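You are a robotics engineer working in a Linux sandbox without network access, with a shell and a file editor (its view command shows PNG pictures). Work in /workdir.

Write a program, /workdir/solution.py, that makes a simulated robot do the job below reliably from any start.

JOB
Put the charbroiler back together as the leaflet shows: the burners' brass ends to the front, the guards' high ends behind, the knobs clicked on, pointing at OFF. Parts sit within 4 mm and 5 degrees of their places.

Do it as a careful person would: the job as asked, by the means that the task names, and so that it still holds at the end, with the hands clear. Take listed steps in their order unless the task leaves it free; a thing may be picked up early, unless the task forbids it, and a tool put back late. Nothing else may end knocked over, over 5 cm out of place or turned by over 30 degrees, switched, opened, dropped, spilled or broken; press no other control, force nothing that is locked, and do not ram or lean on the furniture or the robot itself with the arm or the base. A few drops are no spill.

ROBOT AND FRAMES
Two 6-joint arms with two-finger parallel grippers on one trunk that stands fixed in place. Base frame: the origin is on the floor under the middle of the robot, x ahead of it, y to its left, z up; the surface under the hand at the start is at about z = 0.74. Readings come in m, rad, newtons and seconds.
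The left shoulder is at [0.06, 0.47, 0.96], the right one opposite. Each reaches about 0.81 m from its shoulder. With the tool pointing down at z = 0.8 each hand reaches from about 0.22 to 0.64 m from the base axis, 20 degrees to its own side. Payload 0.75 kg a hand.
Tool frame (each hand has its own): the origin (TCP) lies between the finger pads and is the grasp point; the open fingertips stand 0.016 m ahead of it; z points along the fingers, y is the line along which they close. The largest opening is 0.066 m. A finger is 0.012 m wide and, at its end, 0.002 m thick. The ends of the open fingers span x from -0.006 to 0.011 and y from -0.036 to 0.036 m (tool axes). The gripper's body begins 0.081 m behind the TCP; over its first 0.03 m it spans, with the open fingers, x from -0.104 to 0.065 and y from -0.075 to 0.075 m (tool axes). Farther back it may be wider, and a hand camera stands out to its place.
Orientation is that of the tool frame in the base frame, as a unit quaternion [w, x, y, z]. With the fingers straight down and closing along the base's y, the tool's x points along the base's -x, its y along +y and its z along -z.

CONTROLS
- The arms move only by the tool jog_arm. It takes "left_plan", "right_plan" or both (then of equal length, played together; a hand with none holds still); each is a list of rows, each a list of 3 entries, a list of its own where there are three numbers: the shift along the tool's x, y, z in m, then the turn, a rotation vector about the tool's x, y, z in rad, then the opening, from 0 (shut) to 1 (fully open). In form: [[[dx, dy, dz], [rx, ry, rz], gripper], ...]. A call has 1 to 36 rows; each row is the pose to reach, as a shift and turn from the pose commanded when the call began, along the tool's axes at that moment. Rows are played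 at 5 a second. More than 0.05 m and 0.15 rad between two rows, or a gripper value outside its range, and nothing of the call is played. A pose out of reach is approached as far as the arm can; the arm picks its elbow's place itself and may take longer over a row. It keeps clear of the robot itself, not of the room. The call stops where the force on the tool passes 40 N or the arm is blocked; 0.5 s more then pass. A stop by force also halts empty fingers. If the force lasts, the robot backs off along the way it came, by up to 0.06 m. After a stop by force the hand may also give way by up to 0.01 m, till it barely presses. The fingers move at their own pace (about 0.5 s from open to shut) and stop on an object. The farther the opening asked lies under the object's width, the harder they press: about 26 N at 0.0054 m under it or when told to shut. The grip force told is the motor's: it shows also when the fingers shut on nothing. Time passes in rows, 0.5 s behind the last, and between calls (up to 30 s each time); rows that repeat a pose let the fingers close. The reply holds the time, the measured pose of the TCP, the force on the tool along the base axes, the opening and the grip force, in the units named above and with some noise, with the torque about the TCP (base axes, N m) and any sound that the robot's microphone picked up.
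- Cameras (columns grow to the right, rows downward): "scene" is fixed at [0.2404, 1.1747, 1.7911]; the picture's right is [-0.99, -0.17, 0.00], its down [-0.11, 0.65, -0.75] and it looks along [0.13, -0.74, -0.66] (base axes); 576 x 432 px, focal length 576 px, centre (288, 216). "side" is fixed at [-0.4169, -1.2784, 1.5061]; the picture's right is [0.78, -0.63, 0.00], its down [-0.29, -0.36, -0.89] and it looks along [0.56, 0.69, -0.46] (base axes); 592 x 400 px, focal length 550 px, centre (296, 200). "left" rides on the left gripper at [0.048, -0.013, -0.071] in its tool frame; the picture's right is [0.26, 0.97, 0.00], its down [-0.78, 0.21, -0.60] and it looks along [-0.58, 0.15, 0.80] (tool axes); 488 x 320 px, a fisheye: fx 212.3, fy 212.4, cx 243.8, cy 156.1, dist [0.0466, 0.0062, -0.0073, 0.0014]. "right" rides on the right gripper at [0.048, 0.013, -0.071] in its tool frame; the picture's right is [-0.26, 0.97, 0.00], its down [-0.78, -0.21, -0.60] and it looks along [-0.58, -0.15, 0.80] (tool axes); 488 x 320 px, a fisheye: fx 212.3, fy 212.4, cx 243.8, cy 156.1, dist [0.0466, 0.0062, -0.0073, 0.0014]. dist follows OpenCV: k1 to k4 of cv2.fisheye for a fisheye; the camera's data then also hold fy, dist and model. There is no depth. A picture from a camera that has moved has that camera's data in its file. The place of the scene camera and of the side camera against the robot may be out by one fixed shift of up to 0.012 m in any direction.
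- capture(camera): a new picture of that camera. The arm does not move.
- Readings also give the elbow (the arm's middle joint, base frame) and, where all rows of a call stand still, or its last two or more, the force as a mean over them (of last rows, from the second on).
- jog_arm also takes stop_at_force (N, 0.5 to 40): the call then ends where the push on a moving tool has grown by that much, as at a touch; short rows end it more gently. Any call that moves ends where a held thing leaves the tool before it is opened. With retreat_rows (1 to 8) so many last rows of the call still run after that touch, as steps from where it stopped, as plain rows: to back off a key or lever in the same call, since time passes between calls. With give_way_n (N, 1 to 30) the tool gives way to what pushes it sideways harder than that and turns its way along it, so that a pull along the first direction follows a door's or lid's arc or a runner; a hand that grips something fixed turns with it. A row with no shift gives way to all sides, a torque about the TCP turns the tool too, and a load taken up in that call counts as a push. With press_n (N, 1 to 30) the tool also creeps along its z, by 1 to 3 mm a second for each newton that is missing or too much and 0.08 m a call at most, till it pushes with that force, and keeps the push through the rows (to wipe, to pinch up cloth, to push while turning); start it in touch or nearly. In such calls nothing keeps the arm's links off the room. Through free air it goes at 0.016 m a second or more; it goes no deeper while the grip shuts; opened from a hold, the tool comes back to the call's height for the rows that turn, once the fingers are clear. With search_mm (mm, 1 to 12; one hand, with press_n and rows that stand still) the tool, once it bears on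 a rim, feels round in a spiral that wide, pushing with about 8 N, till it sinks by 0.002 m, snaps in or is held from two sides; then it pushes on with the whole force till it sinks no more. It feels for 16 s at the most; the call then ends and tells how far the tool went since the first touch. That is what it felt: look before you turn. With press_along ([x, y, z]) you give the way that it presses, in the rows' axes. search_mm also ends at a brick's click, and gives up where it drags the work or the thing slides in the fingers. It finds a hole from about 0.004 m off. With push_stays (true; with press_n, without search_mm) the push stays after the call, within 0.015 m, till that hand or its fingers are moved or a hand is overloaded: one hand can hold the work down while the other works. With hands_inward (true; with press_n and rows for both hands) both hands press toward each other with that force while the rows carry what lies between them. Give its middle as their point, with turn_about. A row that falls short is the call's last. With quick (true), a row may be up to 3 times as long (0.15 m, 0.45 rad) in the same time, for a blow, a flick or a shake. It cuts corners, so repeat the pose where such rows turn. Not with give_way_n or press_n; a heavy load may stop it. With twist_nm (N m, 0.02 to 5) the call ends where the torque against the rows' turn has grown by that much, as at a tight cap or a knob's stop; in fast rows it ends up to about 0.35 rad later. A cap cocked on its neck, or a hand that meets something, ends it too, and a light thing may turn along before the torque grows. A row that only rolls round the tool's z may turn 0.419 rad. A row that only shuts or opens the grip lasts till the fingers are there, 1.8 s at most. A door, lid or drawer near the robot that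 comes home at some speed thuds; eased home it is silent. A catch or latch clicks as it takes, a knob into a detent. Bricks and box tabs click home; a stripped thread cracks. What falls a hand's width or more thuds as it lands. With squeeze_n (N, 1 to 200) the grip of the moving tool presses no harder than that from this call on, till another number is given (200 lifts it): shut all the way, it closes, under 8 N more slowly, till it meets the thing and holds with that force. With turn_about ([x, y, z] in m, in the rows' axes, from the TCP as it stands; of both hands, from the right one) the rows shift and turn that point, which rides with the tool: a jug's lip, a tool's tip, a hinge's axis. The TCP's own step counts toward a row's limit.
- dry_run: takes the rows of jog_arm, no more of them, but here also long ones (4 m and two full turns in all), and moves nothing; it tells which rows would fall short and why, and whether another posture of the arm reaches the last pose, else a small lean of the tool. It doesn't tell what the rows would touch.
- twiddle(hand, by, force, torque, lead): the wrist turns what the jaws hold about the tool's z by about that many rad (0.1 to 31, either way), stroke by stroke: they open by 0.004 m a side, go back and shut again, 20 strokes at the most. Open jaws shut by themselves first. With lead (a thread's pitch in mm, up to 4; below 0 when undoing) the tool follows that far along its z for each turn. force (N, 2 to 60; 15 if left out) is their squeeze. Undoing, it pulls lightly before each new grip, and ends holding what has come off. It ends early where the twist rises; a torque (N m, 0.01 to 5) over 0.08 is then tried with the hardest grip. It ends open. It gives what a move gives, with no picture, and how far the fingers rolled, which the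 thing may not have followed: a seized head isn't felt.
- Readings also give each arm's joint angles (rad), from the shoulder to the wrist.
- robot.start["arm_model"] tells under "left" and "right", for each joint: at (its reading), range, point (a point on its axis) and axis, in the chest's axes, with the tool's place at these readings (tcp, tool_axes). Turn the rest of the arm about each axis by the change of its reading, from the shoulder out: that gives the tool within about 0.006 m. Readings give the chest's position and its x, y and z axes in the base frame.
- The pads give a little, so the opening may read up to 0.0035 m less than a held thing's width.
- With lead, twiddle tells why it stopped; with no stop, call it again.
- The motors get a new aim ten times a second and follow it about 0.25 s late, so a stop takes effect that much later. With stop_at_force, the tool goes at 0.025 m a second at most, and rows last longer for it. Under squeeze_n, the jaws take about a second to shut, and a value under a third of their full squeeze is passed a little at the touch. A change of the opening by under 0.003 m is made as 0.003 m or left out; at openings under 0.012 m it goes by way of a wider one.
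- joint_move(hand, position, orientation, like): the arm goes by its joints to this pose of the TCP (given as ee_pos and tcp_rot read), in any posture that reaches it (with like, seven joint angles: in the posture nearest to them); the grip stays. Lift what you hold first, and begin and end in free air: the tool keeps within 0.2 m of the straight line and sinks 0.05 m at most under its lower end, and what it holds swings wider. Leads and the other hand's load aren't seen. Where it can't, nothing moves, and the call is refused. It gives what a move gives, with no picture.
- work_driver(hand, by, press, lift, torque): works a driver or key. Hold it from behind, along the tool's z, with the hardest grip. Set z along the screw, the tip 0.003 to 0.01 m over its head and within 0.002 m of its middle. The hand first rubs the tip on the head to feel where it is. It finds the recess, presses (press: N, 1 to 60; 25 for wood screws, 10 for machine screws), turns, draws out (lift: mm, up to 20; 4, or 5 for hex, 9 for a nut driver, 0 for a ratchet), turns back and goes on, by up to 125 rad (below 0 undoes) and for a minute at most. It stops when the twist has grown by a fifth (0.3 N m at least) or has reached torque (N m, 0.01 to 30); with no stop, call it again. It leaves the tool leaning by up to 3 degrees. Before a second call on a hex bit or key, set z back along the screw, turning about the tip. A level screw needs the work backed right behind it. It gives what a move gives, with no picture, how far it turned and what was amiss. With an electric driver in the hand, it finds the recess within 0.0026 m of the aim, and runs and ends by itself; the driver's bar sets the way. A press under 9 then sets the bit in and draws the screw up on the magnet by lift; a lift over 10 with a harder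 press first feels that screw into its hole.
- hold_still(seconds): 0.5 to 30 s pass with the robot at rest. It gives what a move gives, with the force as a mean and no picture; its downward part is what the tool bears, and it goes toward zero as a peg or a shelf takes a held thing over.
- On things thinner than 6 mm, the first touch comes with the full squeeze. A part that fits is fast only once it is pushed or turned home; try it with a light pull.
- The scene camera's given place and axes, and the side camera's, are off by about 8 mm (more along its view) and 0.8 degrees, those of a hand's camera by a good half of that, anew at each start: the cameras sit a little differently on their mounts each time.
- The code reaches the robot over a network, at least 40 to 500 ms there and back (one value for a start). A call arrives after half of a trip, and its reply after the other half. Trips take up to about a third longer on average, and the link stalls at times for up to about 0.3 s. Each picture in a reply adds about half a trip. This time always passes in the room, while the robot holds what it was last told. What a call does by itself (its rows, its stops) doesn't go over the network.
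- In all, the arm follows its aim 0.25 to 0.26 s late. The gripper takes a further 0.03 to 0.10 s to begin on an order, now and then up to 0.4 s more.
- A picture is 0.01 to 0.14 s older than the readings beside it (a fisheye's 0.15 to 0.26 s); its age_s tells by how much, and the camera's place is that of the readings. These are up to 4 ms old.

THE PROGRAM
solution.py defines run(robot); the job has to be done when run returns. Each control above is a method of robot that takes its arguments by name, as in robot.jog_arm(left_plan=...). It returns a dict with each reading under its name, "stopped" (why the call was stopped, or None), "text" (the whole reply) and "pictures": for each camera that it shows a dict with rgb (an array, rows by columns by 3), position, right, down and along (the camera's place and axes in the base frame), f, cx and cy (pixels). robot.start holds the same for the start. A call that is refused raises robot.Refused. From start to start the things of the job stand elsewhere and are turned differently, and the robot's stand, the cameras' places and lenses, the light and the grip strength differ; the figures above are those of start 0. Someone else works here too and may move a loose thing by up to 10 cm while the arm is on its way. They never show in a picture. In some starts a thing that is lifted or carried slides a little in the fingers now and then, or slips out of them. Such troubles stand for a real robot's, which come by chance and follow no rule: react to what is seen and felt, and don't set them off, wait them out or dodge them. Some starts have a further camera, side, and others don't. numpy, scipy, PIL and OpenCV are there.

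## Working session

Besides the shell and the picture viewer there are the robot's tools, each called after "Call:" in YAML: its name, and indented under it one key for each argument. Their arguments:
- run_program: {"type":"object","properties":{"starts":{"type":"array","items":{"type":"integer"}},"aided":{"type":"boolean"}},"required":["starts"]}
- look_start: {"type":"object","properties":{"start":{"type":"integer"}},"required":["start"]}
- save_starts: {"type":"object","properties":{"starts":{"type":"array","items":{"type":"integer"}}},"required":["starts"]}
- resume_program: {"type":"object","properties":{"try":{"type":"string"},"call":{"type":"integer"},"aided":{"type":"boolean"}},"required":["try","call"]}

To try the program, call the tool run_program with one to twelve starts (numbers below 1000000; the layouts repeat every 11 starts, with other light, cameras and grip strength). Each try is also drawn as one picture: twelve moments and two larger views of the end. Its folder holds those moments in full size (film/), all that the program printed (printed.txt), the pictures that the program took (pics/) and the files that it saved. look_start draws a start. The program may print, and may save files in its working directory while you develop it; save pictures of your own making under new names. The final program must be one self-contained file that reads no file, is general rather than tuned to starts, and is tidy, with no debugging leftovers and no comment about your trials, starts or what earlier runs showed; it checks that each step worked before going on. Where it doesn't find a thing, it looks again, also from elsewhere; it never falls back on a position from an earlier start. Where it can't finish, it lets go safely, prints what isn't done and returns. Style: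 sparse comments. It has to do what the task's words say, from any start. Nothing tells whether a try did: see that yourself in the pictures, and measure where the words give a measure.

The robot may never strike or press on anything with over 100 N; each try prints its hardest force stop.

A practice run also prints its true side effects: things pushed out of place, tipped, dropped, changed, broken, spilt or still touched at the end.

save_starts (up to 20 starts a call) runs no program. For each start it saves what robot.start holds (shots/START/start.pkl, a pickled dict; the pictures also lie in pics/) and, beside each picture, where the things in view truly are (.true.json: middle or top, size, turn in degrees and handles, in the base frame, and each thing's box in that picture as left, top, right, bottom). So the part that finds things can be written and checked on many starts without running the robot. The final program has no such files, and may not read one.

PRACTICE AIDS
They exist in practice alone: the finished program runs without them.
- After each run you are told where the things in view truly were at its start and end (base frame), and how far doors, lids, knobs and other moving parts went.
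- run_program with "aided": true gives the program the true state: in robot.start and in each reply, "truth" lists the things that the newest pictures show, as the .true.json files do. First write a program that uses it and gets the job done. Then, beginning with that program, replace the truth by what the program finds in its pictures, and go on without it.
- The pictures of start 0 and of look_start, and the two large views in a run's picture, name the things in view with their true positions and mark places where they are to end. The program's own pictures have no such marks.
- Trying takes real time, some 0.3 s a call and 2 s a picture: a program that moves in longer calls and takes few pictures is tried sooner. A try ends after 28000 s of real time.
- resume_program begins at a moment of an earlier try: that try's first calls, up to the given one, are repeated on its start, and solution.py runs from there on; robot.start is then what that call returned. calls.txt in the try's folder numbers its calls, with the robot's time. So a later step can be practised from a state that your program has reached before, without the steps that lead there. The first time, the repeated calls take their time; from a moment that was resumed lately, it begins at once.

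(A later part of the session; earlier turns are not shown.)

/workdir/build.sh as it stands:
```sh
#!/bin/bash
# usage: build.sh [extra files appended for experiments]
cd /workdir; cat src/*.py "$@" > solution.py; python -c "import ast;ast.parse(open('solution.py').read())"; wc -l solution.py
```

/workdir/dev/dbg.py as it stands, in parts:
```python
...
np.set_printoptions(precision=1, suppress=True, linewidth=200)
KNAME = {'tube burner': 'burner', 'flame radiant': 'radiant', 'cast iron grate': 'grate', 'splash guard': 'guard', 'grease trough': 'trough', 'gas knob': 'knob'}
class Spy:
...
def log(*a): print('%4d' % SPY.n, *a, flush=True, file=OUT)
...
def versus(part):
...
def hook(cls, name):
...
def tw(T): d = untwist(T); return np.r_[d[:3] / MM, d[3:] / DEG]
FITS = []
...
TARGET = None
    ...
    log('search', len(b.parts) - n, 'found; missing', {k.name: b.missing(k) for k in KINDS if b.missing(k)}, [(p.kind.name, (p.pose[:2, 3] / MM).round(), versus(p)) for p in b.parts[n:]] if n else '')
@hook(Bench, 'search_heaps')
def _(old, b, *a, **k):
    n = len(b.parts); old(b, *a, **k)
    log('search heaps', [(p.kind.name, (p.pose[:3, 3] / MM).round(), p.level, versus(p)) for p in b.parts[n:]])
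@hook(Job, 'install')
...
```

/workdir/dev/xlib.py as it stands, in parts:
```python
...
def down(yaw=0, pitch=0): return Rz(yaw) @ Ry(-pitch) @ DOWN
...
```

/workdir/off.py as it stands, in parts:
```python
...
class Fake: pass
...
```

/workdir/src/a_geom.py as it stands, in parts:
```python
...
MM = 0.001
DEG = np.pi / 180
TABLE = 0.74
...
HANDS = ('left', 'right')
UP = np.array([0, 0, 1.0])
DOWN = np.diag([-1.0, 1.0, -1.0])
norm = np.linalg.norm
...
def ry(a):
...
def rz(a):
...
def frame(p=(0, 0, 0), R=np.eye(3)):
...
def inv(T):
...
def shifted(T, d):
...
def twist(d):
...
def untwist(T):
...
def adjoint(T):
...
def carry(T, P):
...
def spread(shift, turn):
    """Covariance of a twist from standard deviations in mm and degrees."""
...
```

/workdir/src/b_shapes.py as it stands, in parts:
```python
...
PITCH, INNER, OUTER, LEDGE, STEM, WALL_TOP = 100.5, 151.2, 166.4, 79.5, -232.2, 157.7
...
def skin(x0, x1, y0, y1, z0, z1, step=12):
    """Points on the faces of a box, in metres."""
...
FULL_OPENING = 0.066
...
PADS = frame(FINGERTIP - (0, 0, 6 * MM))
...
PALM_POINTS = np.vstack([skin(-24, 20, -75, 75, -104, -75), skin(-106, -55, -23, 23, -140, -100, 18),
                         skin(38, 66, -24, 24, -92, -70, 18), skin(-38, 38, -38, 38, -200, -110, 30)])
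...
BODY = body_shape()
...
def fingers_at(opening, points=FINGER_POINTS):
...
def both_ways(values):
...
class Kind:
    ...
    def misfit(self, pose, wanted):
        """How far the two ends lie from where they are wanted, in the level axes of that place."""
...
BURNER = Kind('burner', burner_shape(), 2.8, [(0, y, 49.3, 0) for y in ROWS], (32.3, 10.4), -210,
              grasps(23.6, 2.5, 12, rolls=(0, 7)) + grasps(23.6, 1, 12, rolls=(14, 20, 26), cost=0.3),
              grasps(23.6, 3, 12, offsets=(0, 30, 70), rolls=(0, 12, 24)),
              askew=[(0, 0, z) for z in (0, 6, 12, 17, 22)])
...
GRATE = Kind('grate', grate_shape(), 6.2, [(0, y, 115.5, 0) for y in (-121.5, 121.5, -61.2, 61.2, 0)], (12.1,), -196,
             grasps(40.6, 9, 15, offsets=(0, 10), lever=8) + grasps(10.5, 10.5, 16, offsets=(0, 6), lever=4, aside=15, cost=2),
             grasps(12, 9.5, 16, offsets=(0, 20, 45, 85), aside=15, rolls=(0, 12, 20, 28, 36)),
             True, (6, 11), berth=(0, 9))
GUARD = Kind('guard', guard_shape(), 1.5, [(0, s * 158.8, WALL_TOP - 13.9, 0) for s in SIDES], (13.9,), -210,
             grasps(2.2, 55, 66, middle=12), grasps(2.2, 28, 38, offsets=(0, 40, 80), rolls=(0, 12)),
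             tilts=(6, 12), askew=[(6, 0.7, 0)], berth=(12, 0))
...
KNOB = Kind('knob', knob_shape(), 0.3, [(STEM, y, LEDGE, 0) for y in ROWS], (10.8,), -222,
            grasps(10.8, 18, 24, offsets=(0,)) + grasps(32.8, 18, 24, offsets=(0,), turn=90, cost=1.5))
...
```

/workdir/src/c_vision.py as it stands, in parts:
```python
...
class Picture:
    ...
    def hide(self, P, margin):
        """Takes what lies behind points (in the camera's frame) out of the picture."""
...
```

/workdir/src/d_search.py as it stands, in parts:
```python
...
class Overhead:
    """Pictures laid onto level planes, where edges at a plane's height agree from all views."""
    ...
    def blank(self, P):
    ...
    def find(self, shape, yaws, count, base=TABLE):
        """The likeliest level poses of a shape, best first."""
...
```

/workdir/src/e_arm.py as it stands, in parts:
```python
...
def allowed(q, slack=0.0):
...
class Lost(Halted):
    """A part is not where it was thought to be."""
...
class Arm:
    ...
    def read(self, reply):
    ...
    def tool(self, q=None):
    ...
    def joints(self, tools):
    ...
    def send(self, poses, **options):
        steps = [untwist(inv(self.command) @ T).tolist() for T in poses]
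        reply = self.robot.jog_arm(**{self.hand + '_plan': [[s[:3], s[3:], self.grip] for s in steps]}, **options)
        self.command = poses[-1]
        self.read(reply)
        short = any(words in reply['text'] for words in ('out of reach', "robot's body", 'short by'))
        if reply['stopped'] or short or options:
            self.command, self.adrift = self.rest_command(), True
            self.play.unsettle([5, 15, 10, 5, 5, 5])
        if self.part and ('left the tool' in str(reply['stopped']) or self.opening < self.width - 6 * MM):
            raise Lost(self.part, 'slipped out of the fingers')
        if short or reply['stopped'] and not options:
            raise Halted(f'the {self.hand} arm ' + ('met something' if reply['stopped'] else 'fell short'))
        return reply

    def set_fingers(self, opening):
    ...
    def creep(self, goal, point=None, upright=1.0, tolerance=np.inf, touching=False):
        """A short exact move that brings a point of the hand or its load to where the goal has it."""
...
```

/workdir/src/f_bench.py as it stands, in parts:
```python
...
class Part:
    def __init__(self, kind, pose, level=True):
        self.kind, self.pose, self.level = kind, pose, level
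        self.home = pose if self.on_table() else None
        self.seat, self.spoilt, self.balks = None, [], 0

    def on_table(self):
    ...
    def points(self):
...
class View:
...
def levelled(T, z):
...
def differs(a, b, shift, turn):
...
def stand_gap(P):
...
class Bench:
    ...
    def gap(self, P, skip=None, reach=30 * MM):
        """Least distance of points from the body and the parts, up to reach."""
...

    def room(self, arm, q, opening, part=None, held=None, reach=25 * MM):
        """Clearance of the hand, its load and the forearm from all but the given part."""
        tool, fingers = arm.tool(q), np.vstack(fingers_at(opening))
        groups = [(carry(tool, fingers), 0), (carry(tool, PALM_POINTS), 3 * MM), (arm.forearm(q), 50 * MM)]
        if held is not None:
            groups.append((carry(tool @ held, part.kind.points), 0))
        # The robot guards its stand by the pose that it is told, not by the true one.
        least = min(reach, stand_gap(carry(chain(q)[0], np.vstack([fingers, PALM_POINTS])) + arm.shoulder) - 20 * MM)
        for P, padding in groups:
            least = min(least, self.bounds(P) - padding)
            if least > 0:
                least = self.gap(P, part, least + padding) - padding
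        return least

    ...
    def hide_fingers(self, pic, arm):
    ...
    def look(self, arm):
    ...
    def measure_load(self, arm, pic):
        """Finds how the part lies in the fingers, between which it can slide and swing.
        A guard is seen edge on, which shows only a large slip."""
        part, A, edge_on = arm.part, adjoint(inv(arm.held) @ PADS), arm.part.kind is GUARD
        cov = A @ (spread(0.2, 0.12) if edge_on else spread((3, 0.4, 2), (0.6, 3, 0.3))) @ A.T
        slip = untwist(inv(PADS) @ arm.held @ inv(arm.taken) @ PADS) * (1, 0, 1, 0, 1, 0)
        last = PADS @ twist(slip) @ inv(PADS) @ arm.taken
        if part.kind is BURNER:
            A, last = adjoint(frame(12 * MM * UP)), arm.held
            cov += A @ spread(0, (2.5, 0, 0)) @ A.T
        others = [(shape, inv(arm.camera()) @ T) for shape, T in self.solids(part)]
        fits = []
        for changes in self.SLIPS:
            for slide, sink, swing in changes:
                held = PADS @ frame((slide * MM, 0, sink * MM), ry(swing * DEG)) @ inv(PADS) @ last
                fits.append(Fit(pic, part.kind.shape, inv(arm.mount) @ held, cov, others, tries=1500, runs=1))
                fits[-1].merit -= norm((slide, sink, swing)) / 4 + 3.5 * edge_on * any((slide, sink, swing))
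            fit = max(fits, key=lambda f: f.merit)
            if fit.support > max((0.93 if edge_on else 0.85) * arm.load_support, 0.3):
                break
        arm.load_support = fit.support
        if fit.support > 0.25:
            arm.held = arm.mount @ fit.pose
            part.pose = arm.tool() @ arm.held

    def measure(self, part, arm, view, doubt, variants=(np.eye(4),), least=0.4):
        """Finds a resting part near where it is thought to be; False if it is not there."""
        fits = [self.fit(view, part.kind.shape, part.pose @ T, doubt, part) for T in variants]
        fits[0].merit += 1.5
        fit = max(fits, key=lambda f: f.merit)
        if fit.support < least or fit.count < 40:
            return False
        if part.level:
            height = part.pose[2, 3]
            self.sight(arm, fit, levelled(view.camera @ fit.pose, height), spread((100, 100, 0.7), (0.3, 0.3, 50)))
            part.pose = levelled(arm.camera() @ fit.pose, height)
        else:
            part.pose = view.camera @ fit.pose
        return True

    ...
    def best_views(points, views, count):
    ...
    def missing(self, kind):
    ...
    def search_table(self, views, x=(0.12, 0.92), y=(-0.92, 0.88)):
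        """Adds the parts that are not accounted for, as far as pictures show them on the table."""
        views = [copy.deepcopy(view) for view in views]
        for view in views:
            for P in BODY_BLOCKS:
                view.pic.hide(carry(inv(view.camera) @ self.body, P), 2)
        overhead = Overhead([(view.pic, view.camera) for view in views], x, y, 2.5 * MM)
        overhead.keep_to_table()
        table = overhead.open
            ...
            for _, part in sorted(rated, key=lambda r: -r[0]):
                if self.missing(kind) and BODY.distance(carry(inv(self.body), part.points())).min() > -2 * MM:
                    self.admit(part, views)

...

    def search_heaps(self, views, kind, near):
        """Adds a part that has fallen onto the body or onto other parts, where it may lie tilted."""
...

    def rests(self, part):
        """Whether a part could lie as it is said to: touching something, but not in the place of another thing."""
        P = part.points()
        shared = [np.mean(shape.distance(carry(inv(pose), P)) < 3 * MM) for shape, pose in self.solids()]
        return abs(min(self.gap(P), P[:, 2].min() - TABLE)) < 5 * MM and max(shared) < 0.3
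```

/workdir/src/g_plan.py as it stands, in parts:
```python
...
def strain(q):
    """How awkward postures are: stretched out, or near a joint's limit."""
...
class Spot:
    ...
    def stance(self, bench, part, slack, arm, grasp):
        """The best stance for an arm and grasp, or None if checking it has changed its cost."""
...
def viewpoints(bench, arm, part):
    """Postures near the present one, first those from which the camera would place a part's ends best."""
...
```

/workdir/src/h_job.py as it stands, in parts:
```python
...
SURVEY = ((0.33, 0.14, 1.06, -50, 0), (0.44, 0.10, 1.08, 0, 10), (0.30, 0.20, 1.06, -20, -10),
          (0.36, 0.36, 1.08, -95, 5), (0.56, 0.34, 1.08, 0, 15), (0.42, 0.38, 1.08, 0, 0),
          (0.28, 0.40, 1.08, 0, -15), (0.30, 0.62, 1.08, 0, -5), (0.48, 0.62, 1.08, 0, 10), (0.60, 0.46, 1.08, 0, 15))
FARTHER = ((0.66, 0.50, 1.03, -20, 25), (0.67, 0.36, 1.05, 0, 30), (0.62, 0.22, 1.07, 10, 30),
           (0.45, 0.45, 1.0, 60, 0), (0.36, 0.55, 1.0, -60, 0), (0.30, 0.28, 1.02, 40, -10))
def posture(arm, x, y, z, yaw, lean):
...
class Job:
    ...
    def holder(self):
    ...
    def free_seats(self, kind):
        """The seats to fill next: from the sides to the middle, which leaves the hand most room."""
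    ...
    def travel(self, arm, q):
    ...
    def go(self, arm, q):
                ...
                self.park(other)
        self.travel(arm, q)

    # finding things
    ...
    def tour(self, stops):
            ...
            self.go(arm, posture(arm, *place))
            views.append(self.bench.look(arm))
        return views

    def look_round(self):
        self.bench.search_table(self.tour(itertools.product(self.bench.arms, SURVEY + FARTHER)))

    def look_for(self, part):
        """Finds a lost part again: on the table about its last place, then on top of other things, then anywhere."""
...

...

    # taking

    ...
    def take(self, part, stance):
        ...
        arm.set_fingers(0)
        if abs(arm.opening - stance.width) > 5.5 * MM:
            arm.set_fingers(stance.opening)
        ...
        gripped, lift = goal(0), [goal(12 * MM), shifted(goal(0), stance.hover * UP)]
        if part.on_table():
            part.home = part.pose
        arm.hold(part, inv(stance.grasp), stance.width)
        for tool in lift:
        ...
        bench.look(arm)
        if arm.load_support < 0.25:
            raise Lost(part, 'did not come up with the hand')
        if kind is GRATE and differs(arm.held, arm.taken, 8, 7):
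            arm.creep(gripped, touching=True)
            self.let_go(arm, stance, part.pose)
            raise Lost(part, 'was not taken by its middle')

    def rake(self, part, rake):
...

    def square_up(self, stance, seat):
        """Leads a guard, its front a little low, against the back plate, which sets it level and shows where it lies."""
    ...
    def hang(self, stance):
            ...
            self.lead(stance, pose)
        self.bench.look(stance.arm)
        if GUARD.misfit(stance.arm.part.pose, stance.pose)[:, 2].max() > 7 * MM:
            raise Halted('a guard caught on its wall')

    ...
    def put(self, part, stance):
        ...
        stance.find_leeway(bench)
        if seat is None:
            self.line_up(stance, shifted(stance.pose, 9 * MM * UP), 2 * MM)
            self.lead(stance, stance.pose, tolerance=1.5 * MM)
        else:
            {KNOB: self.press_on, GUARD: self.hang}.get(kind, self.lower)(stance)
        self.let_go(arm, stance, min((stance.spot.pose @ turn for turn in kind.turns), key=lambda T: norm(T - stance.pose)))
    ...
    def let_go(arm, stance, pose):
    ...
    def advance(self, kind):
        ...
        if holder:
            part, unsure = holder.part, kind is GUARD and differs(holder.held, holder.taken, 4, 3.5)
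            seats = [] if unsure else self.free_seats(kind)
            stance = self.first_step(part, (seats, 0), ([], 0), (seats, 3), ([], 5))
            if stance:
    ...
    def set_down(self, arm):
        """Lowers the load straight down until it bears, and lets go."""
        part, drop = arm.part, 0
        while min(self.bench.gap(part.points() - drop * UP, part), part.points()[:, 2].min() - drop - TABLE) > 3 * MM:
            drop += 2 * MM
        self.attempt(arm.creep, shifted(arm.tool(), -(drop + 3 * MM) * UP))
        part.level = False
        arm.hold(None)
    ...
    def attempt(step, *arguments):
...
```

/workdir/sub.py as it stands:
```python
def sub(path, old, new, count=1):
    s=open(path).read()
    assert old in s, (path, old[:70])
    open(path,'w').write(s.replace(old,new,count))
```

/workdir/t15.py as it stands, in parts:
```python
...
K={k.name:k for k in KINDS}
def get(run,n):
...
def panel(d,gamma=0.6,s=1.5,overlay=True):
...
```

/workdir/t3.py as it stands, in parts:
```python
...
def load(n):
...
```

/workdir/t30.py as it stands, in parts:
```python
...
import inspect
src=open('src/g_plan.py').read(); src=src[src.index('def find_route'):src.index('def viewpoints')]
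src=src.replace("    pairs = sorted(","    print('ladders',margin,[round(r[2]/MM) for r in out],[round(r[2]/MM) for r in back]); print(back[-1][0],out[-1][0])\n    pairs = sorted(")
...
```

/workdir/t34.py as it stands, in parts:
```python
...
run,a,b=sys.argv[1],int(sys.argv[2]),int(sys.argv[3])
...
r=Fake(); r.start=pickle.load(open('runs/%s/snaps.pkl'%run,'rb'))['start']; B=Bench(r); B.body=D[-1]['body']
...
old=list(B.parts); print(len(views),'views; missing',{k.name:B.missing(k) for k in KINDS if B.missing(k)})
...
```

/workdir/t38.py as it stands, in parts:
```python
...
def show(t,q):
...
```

View /workdir/view/a.png

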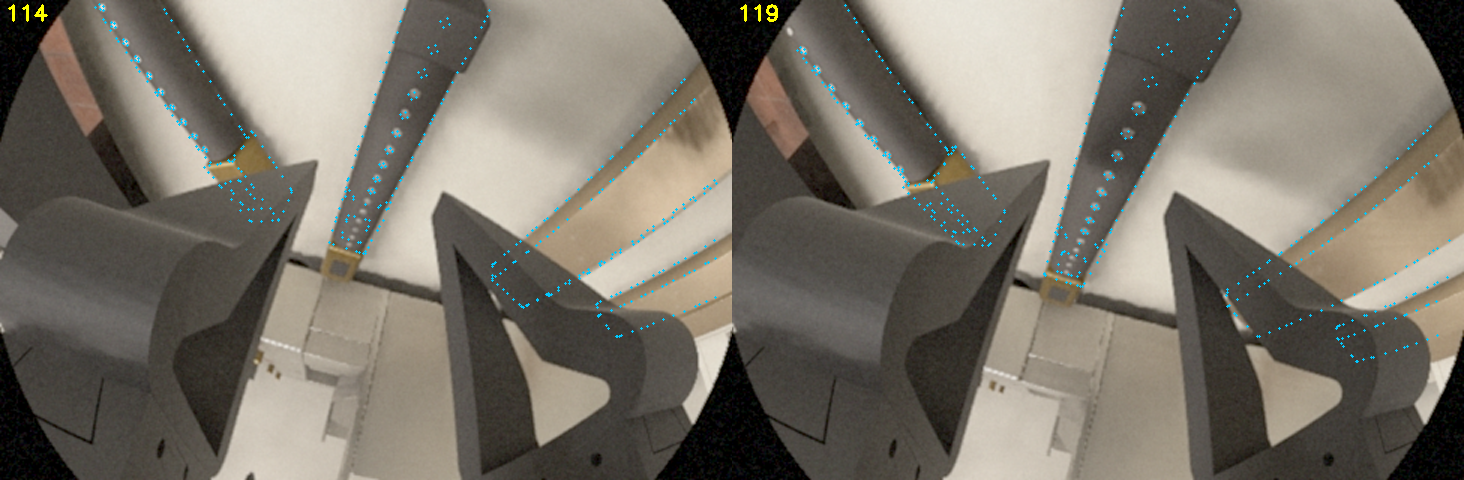

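```bash
cd /workdir && cat > e1.py <<'EOF'
from sub import sub
import re
# ---- bench
sub('src/f_bench.py', "self.seat, self.spoilt, self.balks = None, [], 0", "self.rested, self.seat, self.spoilt, self.balks, self.fresh = pose, None, [], 0, False")
sub('src/f_bench.py', '''    def room(self, arm, q,''', '''    def fallen(self, part):
        """Where a part would come to bear if it went straight down."""
        P, drop = part.points(), 0
        while min(self.gap(P - drop * UP, part), P[:, 2].min() - drop - TABLE) > 3 * MM:
            drop += 2 * MM
        return shifted(part.pose, -(drop + 2 * MM) * UP)

    def room(self, arm, q,''')
sub('src/f_bench.py', '''        A guard is seen edge on, which shows only a large slip."""''', '''        A guard is seen edge on, which does not show that."""''')
sub('src/f_bench.py', "for changes in self.SLIPS:", "for changes in [[(0, 0, 0)]] if edge_on else self.SLIPS:")
sub('src/f_bench.py', " / 4 + 3.5 * edge_on * any((slide, sink, swing))", " / 4")
sub('src/f_bench.py', "max((0.93 if edge_on else 0.85) * arm.load_support, 0.3)", "max(0.85 * arm.load_support, 0.3)")
sub('src/f_bench.py', '''    def measure(self, part, arm, view,''', '''    def measure_across(self, arm, view):
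        """Finds how a part has slipped in one hand, from a picture that the other hand takes from the side."""
        part, A = arm.part, adjoint(inv(arm.held) @ PADS)
        for P in (*fingers_at(arm.opening), PALM_POINTS):
            view.pic.hide(carry(inv(view.camera) @ arm.tool(), P), 2)
        fit = self.fit(view, part.kind.shape, part.pose, A @ spread((5, 0.6, 7), (0.5, 5, 0.3)) @ A.T, part, tries=6000, runs=4)
        if fit.support > 0.4 and fit.count > 60:
            slip = untwist(inv(arm.tool() @ PADS) @ view.camera @ fit.pose @ inv(arm.held) @ PADS) * (1, 0, 1, 0, 1, 0)
            arm.held = PADS @ twist(slip) @ inv(PADS) @ arm.held
            part.pose = arm.tool() @ arm.held

    def measure(self, part, arm, view,''')
sub('src/f_bench.py', "        fits[0].merit += 1.5\n", "        fits[0].merit += bias\n")
sub('src/f_bench.py', "variants=(np.eye(4),), least=0.4):", "variants=(np.eye(4),), least=0.4, bias=1.5):")
sub('src/f_bench.py', '''                if self.missing(kind) and BODY.distance(carry(inv(self.body), part.points())).min() > -2 * MM:
''', '''                P = part.points()
                if self.missing(kind) and BODY.distance(carry(inv(self.body), P)).min() > -2 * MM and stand_gap(P) > -12 * MM:
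''')
s=open('src/f_bench.py').read()
a=s.index('    def search_heaps'); b=s.index('    def rests')
s=s[:a]+'''    def search_near(self, views, lost):
        """Adds a lost part if pictures show it near its last place: on the table, or lying on other things."""
        kind, near = lost.kind, lost.pose[:3, 3]
        window = near[0] + (-0.28, 0.28), near[1] + (-0.28, 0.28)
        twins, rated = [part for part in self.parts if part.kind is kind], []
        seats = [self.body @ seat for seat in kind.seats]
        hunches = [lost.rested, self.fallen(lost)] + [seat for seat in seats if norm((seat[:3, 3] - near)[:2]) < 0.04]
        for view in self.best_views(near + skin(-90, 90, -90, 90, -60, -60, 30), views, 3):
            overhead = Overhead([(view.pic, view.camera)], *window, 2.5 * MM)
            for twin in twins:
                overhead.blank(carry(twin.pose, kind.points * (1, 0.6, 1)))
            finds = [T for base in (12, 50, 80, 110, 140) for _, T in overhead.find(kind.shape, kind.yaws, 4, TABLE + base * MM)]
            finds = [T for T in finds if norm((T[:3, 3] - near)[:2]) < 0.15 and -14 * MM < self.gap(carry(T, kind.points)) < 20 * MM]
            rated += [self.try_pose(kind, T, view, views) for T in finds + hunches if T[2, 3] > TABLE + 5 * MM]
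        support, pose = max(rated, key=lambda r: r[0], default=(0, None))
        if support < 0.62:
            self.search_table(views, *window)
        if support > 0.48 and self.missing(kind):
            flat_places = [levelled(pose, TABLE + height * MM) for height in (0, LEDGE)]
            self.parts.append(next((Part(kind, T) for T in flat_places if not differs(pose, T, 4, 3)), Part(kind, pose, False)))

    def try_pose(self, kind, guess, view, views):
        """How well pictures show a part resting near a pose, perhaps tilted, and the pose that they show."""
        doubt = spread((10, 5, 10), (4, 3, 25 if kind is KNOB else 2.5))
        fits = (self.fit(view, kind.shape, guess @ frame(R=ry(a * DEG)), doubt, tries=1500, runs=1) for a in (0, -7, 7))
        fit = max(fits, key=lambda f: f.merit)
        part = Part(kind, view.camera @ fit.pose, level=False)
        support, part.pose = self.support(part, views, spread(1.5, 0.8))
        likely = fit.count > (40 if kind is KNOB else 120) and self.rests(part)
        return likely * (support - abs(part.pose[2, 1]) / 4), part.pose

'''+s[b:]
open('src/f_bench.py','w').write(s)
# ---- arm
sub('src/e_arm.py', "self.opening < self.width - 6 * MM):", "self.opening < max(self.width - 6 * MM, MM)):")
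# ---- plan
open('src/g_plan.py','a').write('''

def side_view(bench, arm, part):
    """A posture, to the arm's own side of a part, from which its camera sees the part's whole length."""
    target, choices = carry(part.pose, (part.kind.shape.low + part.kind.shape.high) / 2), []
    for yaw, lean, distance in itertools.product((-90, -75, -60), (43, 33), (0.35, 0.41)):
        turn = rz(yaw * arm.side * DEG)
        R = turn @ ry(-lean * DEG) @ DOWN
        camera = target + distance * turn @ ry(-(lean + 12) * DEG) @ UP
        q = arm.joints(frame(camera - R @ arm.mount[:3, 3], R))
        if allowed(q) and bench.room(arm, q, arm.opening) > 20 * MM:
            choices.append((strain(q) + (yaw + 90) / 30 + (43 - lean) / 10 + 10 * distance, q))
    return min(choices, key=lambda choice: choice[0], default=(0, arm.q))[1]
''')
# ---- job
s=open('src/h_job.py').read()
a=s.index('    def look_for'); b=s.index('    # taking')
s=s[:a]+'''    def look_for(self, lost):
        """Finds a lost part again: from the nearest stops, then from close by, then from everywhere."""
        bench, near, kind = self.bench, lost.pose[:3, 3], lost.kind
        bench.parts.remove(lost)
        known = list(bench.parts)
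        stops = list(itertools.product(bench.arms, SURVEY + FARTHER))
        away = lambda stop: norm(carry(stop[0].tool(posture(stop[0], *stop[1])), np.array([-0.1, 0, 0.28])) - near)
        nearest = sorted(stops, key=away)[:5]
        views = self.tour(stop for stop in stops if stop in nearest)
        bench.search_near(views, lost)
        if bench.missing(kind):
            views = self.tour(stop for stop in stops if stop not in nearest) + views
            bench.search_near(views, lost)
        if bench.missing(kind):
            bench.search_table(views)
        for part in bench.parts:
            if part not in known and part.kind is kind:
                part.fresh, part.spoilt = True, lost.spoilt

    def confirm(self, part, arm):
        """Looks at a part before touching it; False if it lies so differently that the plan must change.
        One close look cannot tell how far a long part has been moved, so such a part is searched for anew."""
        planned, kind, variants = part.pose, part.kind, [np.eye(4)]
        suspect = part.level and not part.fresh
        if kind is KNOB and part.level:
            variants = [frame(R=rz(a * DEG)) for a in range(0, 360, 45)]
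        elif suspect:
            variants += [frame((x * MM, 0, 0)) for x in both_ways((25, 50, 75, 100))]
        along = 1.5 if kind is GUARD else 10
        doubt = spread((along, 10, 1), (0.5, 0.5, 20 if kind is KNOB else 4)) if part.level else spread(1.5, 1)
        least, bias = 0.4 if part.level else 0.3, 1.5 if kind is KNOB else 5
        found = self.bench.measure(part, arm, self.bench.look(arm), doubt, variants, least, bias)
        moved = np.abs(kind.misfit(part.pose, planned)).max() > 8 * MM
        if not found or moved and suspect and kind is not KNOB:
            raise Lost(part, 'is not where it was seen')
        return not moved

'''+s[b:]
open('src/h_job.py','w').write(s)
sub('src/h_job.py', "if abs(arm.opening - stance.width) > 5.5 * MM:", "if abs(arm.opening - stance.width) > 5.5 * MM or arm.opening < MM:")
sub('src/h_job.py', '''        if part.on_table():
            part.home = part.pose
''', '''        part.rested, part.home = part.pose, part.pose if part.on_table() else part.home
''')
sub('src/h_job.py', '''        if arm.load_support < 0.25:
            raise Lost(part, 'did not come up with the hand')
        if kind is GRATE and differs(arm.held, arm.taken, 8, 7):
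            arm.creep(gripped, touching=True)
            self.let_go(arm, stance, part.pose)
            raise Lost(part, 'was not taken by its middle')
''', '''        if arm.load_support < 0.25 or kind in (BURNER, GRATE) and differs(arm.held, arm.taken, 10, 8):
            arm.creep(gripped, touching=True)
            self.let_go(arm, stance, part.rested)
            raise Lost(part, 'does not hang right in the fingers')
''')
sub('src/h_job.py', '''    def square_up(self, stance, seat):''', '''    def watch(self, arm):
        """Has the other hand look from the side at how the load hangs."""
        bench, other = self.bench, next(other for other in self.bench.arms if other is not arm)
        q = side_view(bench, other, arm.part)
        if norm(q - other.q) > 0.3:
            other.set_fingers(FULL_OPENING)
            self.travel(other, q)
        bench.measure_across(arm, bench.look(other))

    def square_up(self, stance, seat):''')
sub('src/h_job.py', '''        self.bench.look(stance.arm)
        if GUARD.misfit''', '''        self.bench.look(stance.arm)
        self.watch(stance.arm)
        if GUARD.misfit''')
sub('src/h_job.py', '''        bench.look(arm)
        if differs(arm.held, inv(stance.grasp), 4, 4):''', '''        bench.look(arm)
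        if kind is GUARD and seat is not None:
            self.watch(arm)
        if differs(arm.held, inv(stance.grasp), 4, 4):''')
sub('src/h_job.py', '''        if seat is None:
            if not bench.measure(part, arm, bench.look(arm), spread((4, 4, 1), (0.5, 0.5, 4))):
''', '''        if seat is None:
            if kind is GUARD:
                self.go(arm, viewpoints(bench, arm, part)[0])
            if not bench.measure(part, arm, bench.look(arm), spread((4, 4, 1), (0.5, 0.5, 4))):
''')
sub('src/h_job.py', '''            self.travel(arm, q)
            part.pose = wanted''', '''            self.go(arm, q)
            part.pose = wanted''')
sub('src/h_job.py', '''            part, unsure = holder.part, kind is GUARD and differs(holder.held, holder.taken, 4, 3.5)
            seats = [] if unsure else self.free_seats(kind)
''', '''            part, seats = holder.part, self.free_seats(kind)
''')
sub('src/h_job.py', '''        part, drop = arm.part, 0
        while min(self.bench.gap(part.points() - drop * UP, part), part.points()[:, 2].min() - drop - TABLE) > 3 * MM:
            drop += 2 * MM
        self.attempt(arm.creep, shifted(arm.tool(), -(drop + 3 * MM) * UP))
''', '''        part = arm.part
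        self.attempt(arm.creep, shifted(self.bench.fallen(part), -MM * UP) @ inv(arm.held))
''')
sub('dev/dbg.py', '''@hook(Bench, 'search_heaps')
def _(old, b, *a, **k):
    n = len(b.parts); old(b, *a, **k)
    log('search heaps',''', '''@hook(Bench, 'measure_across')
def _(old, b, arm, view):
    held = arm.held; del FITS[:]; old(b, arm, view); f = FITS[-1][1]
    m = arm.part.kind.misfit(arm.part.pose, TARGET) / MM
    log('across n%d s%.2f' % (f.count, f.support), 'd', tw(inv(PADS) @ arm.held @ inv(held) @ PADS), '| x%.1f y%.1f,%.1f z%.1f,%.1f' % (m[:, 0].mean(), *m[:, 1], *m[:, 2]), versus(arm.part))
@hook(Bench, 'search_near')
def _(old, b, *a, **k):
    n = len(b.parts); old(b, *a, **k)
    log('search near',''')
EOF
PYTHONPATH=. python3 e1.py; ./build.sh dev/dbg.py; cat t34.py
```

```text
2354 solution.py
# replay a search: python3 t34.py RUN first last  (calls of the looks)
exec(open('t15.py').read().split("if __name__")[0])
np.set_printoptions(precision=1,suppress=True,linewidth=200)
import time,os
run,a,b=sys.argv[1],int(sys.argv[2]),int(sys.argv[3])
D=[d for d in pickle.load(open('runs/%s/dump.pkl'%run,'rb')) if a<=d['n']<=b]
r=Fake(); r.start=pickle.load(open('runs/%s/snaps.pkl'%run,'rb'))['start']; B=Bench(r); B.body=D[-1]['body']
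for k,T,seat in D[-1]['parts']: p=Part(K[k],T); p.seat=seat; B.parts.append(p)
if len(sys.argv)>4: B.parts.remove(min((p for p in B.parts if p.kind.name==sys.argv[4]),key=lambda p:norm(p.pose[:3,3]-np.array(eval(sys.argv[5])))))
views=[]
for d in D:
    arm=B.arms[HANDS.index(d['hand'])]; arm.mount,arm.opening=d['mount'],d['opening']
    v=View.__new__(View); v.pic,v.camera,v.cov=Picture(d['raw']),d['camera'],d['cov']; B.hide_fingers(v.pic,arm); views.append(v)
old=list(B.parts); print(len(views),'views; missing',{k.name:B.missing(k) for k in KINDS if B.missing(k)})
os_=Bench.support
def sp(b,part,*a):
    s,T=os_(b,part,*a); print('   ',part.kind.name,'%.2f'%s,(D[-1]['W']@T)[:3,3]/MM,untwist(T)[3:]/DEG); return s,T
if os.environ.get('V'): Bench.support=sp
kind=[k for k in KINDS if B.missing(k)][0]
def heaps(v): B.search_heaps(v,kind,np.array(eval(os.environ['N'])))
for f in (B.search_table,heaps):
    t=time.time(); f(views); print(f.__name__,'%.0fs'%(time.time()-t),[(p.kind.name,carry(D[-1]['W']@p.pose,(p.kind.shape.low+p.kind.shape.high)/2)/MM,round(yaw_of(p.pose)/DEG)) for p in B.parts if p not in old],'gone',[p.kind.name for p in old if p not in B.parts])
```

```bash
cd /workdir && cat > e1.py <<'EOF'
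from sub import sub
sub('src/h_job.py', "part.rested, part.home = part.pose, part.pose if part.on_table() else part.home", "part.rested, part.home, part.fresh = part.pose, part.pose if part.on_table() else part.home, False")
EOF
PYTHONPATH=. python3 e1.py; ./build.sh dev/dbg.py; cat > t44.py <<'EOF'
# replay search_near for every lost part: python3 t44.py 'runs glob' [call]
exec(open('t15.py').read().split("if __name__")[0])
np.set_printoptions(precision=1,suppress=True,linewidth=200)
import time,os,glob
KN={'tube burner': 'burner', 'flame radiant': 'radiant', 'cast iron grate': 'grate', 'splash guard': 'guard', 'grease trough': 'trough', 'gas knob': 'knob'}
os_=Bench.try_pose
def sp(b,kind,T,*a):
    s,P=os_(b,kind,T,*a); print('   %.2f'%s,(W@T)[:3,3]/MM,'->',(W@P)[:3,3]/MM,untwist(P)[3:]/DEG); return s,P
if os.environ.get('V'): Bench.try_pose=sp
for folder in sorted(f for g in sys.argv[1].split(',') for f in glob.glob('runs/'+g)):
    if not os.path.exists(folder+'/snaps.pkl'): continue
    SN=pickle.load(open(folder+'/snaps.pkl','rb')); ALL=None
    for S in SN['snaps']:
        if S['why']!='trouble' or len(sys.argv)>2 and S['n']!=int(sys.argv[2]): continue
        ALL=ALL or pickle.load(open(folder+'/dump.pkl','rb'))
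        D=[d for d in ALL if d['n']>S['n']][:5]
        if len(D)<5 or len(D[0]['parts'])!=len(S['parts'])-1 or len(D[-1]['parts'])!=len(D[0]['parts']): continue
        r=Fake(); r.start=SN['start']; B=Bench(r); B.body=S['body']; W=D[0]['W']
        for i,(name,T,seat,level,home) in enumerate(S['parts']):
            p=Part(K[name],T); p.seat,p.level=seat,level
            if any(k==name and norm(U-T)<1e-6 for k,U,_ in D[0]['parts']): B.parts.append(p)
            else:
                lost=p; before=[d for d in ALL if d['n']<=S['n'] and d['load'] is None and len(d['parts'])==len(S['parts'])]
                if before: lost.rested=before[-1]['parts'][i][1]
        views=[]
        for d in D:
            arm=B.arms[HANDS.index(d['hand'])]; arm.mount,arm.opening=d['mount'],d['opening']
            v=View.__new__(View); v.pic,v.camera,v.cov=Picture(d['raw']),d['camera'],d['cov']; B.hide_fingers(v.pic,arm); views.append(v)
        old=list(B.parts); t=time.time(); B.search_near(views,lost)
        out=[]
        for p in B.parts:
            if p in old: continue
            mid=carry(W@p.pose,(p.kind.shape.low+p.kind.shape.high)/2)
            c=[t for d in D for t in d['truth'] or [] if KN.get(t['name'])==p.kind.name]
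            e=min((np.array(t['centre'])-mid for t in c),key=norm,default=np.zeros(3))
            out.append((p.kind.name,(mid/MM).round(),p.level,'err',e/MM,'s%.2f'%B.support(p,views,spread(1.5,.8))[0]))
        print(folder[5:],S['n'],lost.kind.name,'%.0fs'%(time.time()-t),*[x for o in out for x in o],flush=True)
EOF
(OMP_NUM_THREADS=1 python3 t44.py '029*' > o1.txt 2>&1 &) ; OMP_NUM_THREADS=1 python3 t44.py '026*,027*,028*' > o2.txt 2>&1; sleep 20; cat o1.txt o2.txt
```

```text
2354 solution.py
029_start35 54 burner 26s burner [331. 409. 752.] True err [-0.1  0.1  0. ] s0.56
029_start35 1003 guard 24s guard [359.   2. 861.] True err [ 1.8 -0.3  0.4] s0.53
029_start40 359 radiant 14s radiant [702. 221. 753.] True err [-0.3 -0.8 -0.4] s0.69
029_start40 414 radiant 14s radiant [369. -84. 833.] True err [ 0.6 -0.9  0. ] s0.84
029_start41 410 grate 35s
029_start41 578 grate 39s grate [557. -92. 870.] False err [-0.6  1.3  0.9] s0.52
029_start43 458 grate 15s grate [321.  18. 831.] True err [ 1.5 -1.9  0.7] s0.59
029_start43 791 guard 35s
026_start29 51 burner 24s burner [387. 308. 752.] True err [-0.1 -0.6  0. ] s0.64
026_start29 263 radiant 15s radiant [528. 209. 753.] True err [ 0.8 -0.8 -0.4] s0.73
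026_start29 408 radiant 9s radiant [701. 221. 753.] True err [ 0.4 -0.8 -0.4] s0.52
026_start29 432 radiant 16s radiant [698. 222. 753.] True err [ 0.6 -0.8 -0.4] s0.57
026_start33 660 grate 14s
026_start33 684 grate 9s
026_start33 708 grate 12s grate [ 725. -439.  752.] True err [-0.8 -1.3  0.2] s0.52
026_start33 732 grate 20s grate [ 491. -520.  752.] True err [ 0.1 -0.1  0.2] s0.65
026_start34 646 grate 24s grate [ 473. -439.  752.] True err [-0.5  0.5  0.2] s0.61
027_start35 51 burner 25s burner [336. 286. 752.] True err [-0.6 -0.1  0. ] s0.62
027_start37 385 radiant 18s radiant [684. 277. 753.] True err [-0.7  0.2 -0.4] s0.57
027_start38 717 guard 19s
```

```bash
cd /workdir && (V=1 OMP_NUM_THREADS=1 python3 t44.py '029_start41' 410 2>&1 | sort -r | awk '{print}' | cut -c1-110 | head -12;  V=1 OMP_NUM_THREADS=1 python3 t44.py '029_start41' 410 2>&1 | tail -4| cut -c1-110) ; python3 - <<'EOF'
exec(open('/workdir/t15.py').read().split("if __name__")[0])
D=[d for d in pickle.load(open('runs/029_start41/dump.pkl','rb')) if d['n']>410][:5]
print([d['n'] for d in D], D[0]['W'][:3,3])
ims=[panel(d,0.5,1.0,False) for d in D]; ims.append(0*ims[0])
cv2.imwrite('view/a.png',np.vstack([np.hstack(ims[:3]),np.hstack(ims[3:])])[...,::-1])
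EOF
```

```text
029_start41 410 grate 36s
   0.38 [568.3 -87.3 850. ] -> [556.6 -91.9 863.5] [15.1  8.1 -0.8]
   0.34 [535.8 -97.3 880. ] -> [535.8 -97.1 881.4] [ 0.2 -4.4 -0.4]
   0.28 [593.2 -24.7 820. ] -> [581.8 -22.9 818. ] [ -0.7 -10.1 177.9]
   0.27 [ 600.8 -102.2  880. ] -> [ 596.3 -100.2  885.7] [-12.5  -1.1 178.4]
   0.00 [648.2 -47.1 752. ] -> [648.  -47.2 750.3] [-0.1 -0.1  0.2]
   0.00 [633.2 -67.2 752. ] -> [633.  -71.9 754.2] [  1.3  -2.5 177.5]
   0.00 [628.2 -67.2 752. ] -> [628.1 -71.3 753.7] [0.6 0.3 0.5]
   0.00 [625.7 -54.7 752. ] -> [624.  -62.1 755.5] [-0.   0.1  4.7]
   0.00 [615.8 -79.7 820. ] -> [615.2 -86.2 819.6] [-10.4  -2.9 175.2]
   0.00 [610.8 -79.7 820. ] -> [613.8 -90.3 811.4] [ 1.1  0.7 -0.3]
   0.00 [610.7 -44.7 790. ] -> [588.8 -52.9 812.2] [  5.9  -9.7 176. ]
   0.00 [ 500.8 -102.4  880. ] -> [494.5 -99.8 880.1] [ 0.5  2.8 -1.2]
   0.00 [ 578.3 -102.3  875.8] -> [566.6 -96.3 863.4] [ 13.3  -5.5 178.7]
   0.00 [569.3 -93.  855.5] -> [559.6 -97.9 867.6] [ 2.4  1.4 -1.2]
029_start41 410 grate 34s
[415, 417, 422, 424, 426] [ 0.005 -0.002  0.   ]
```

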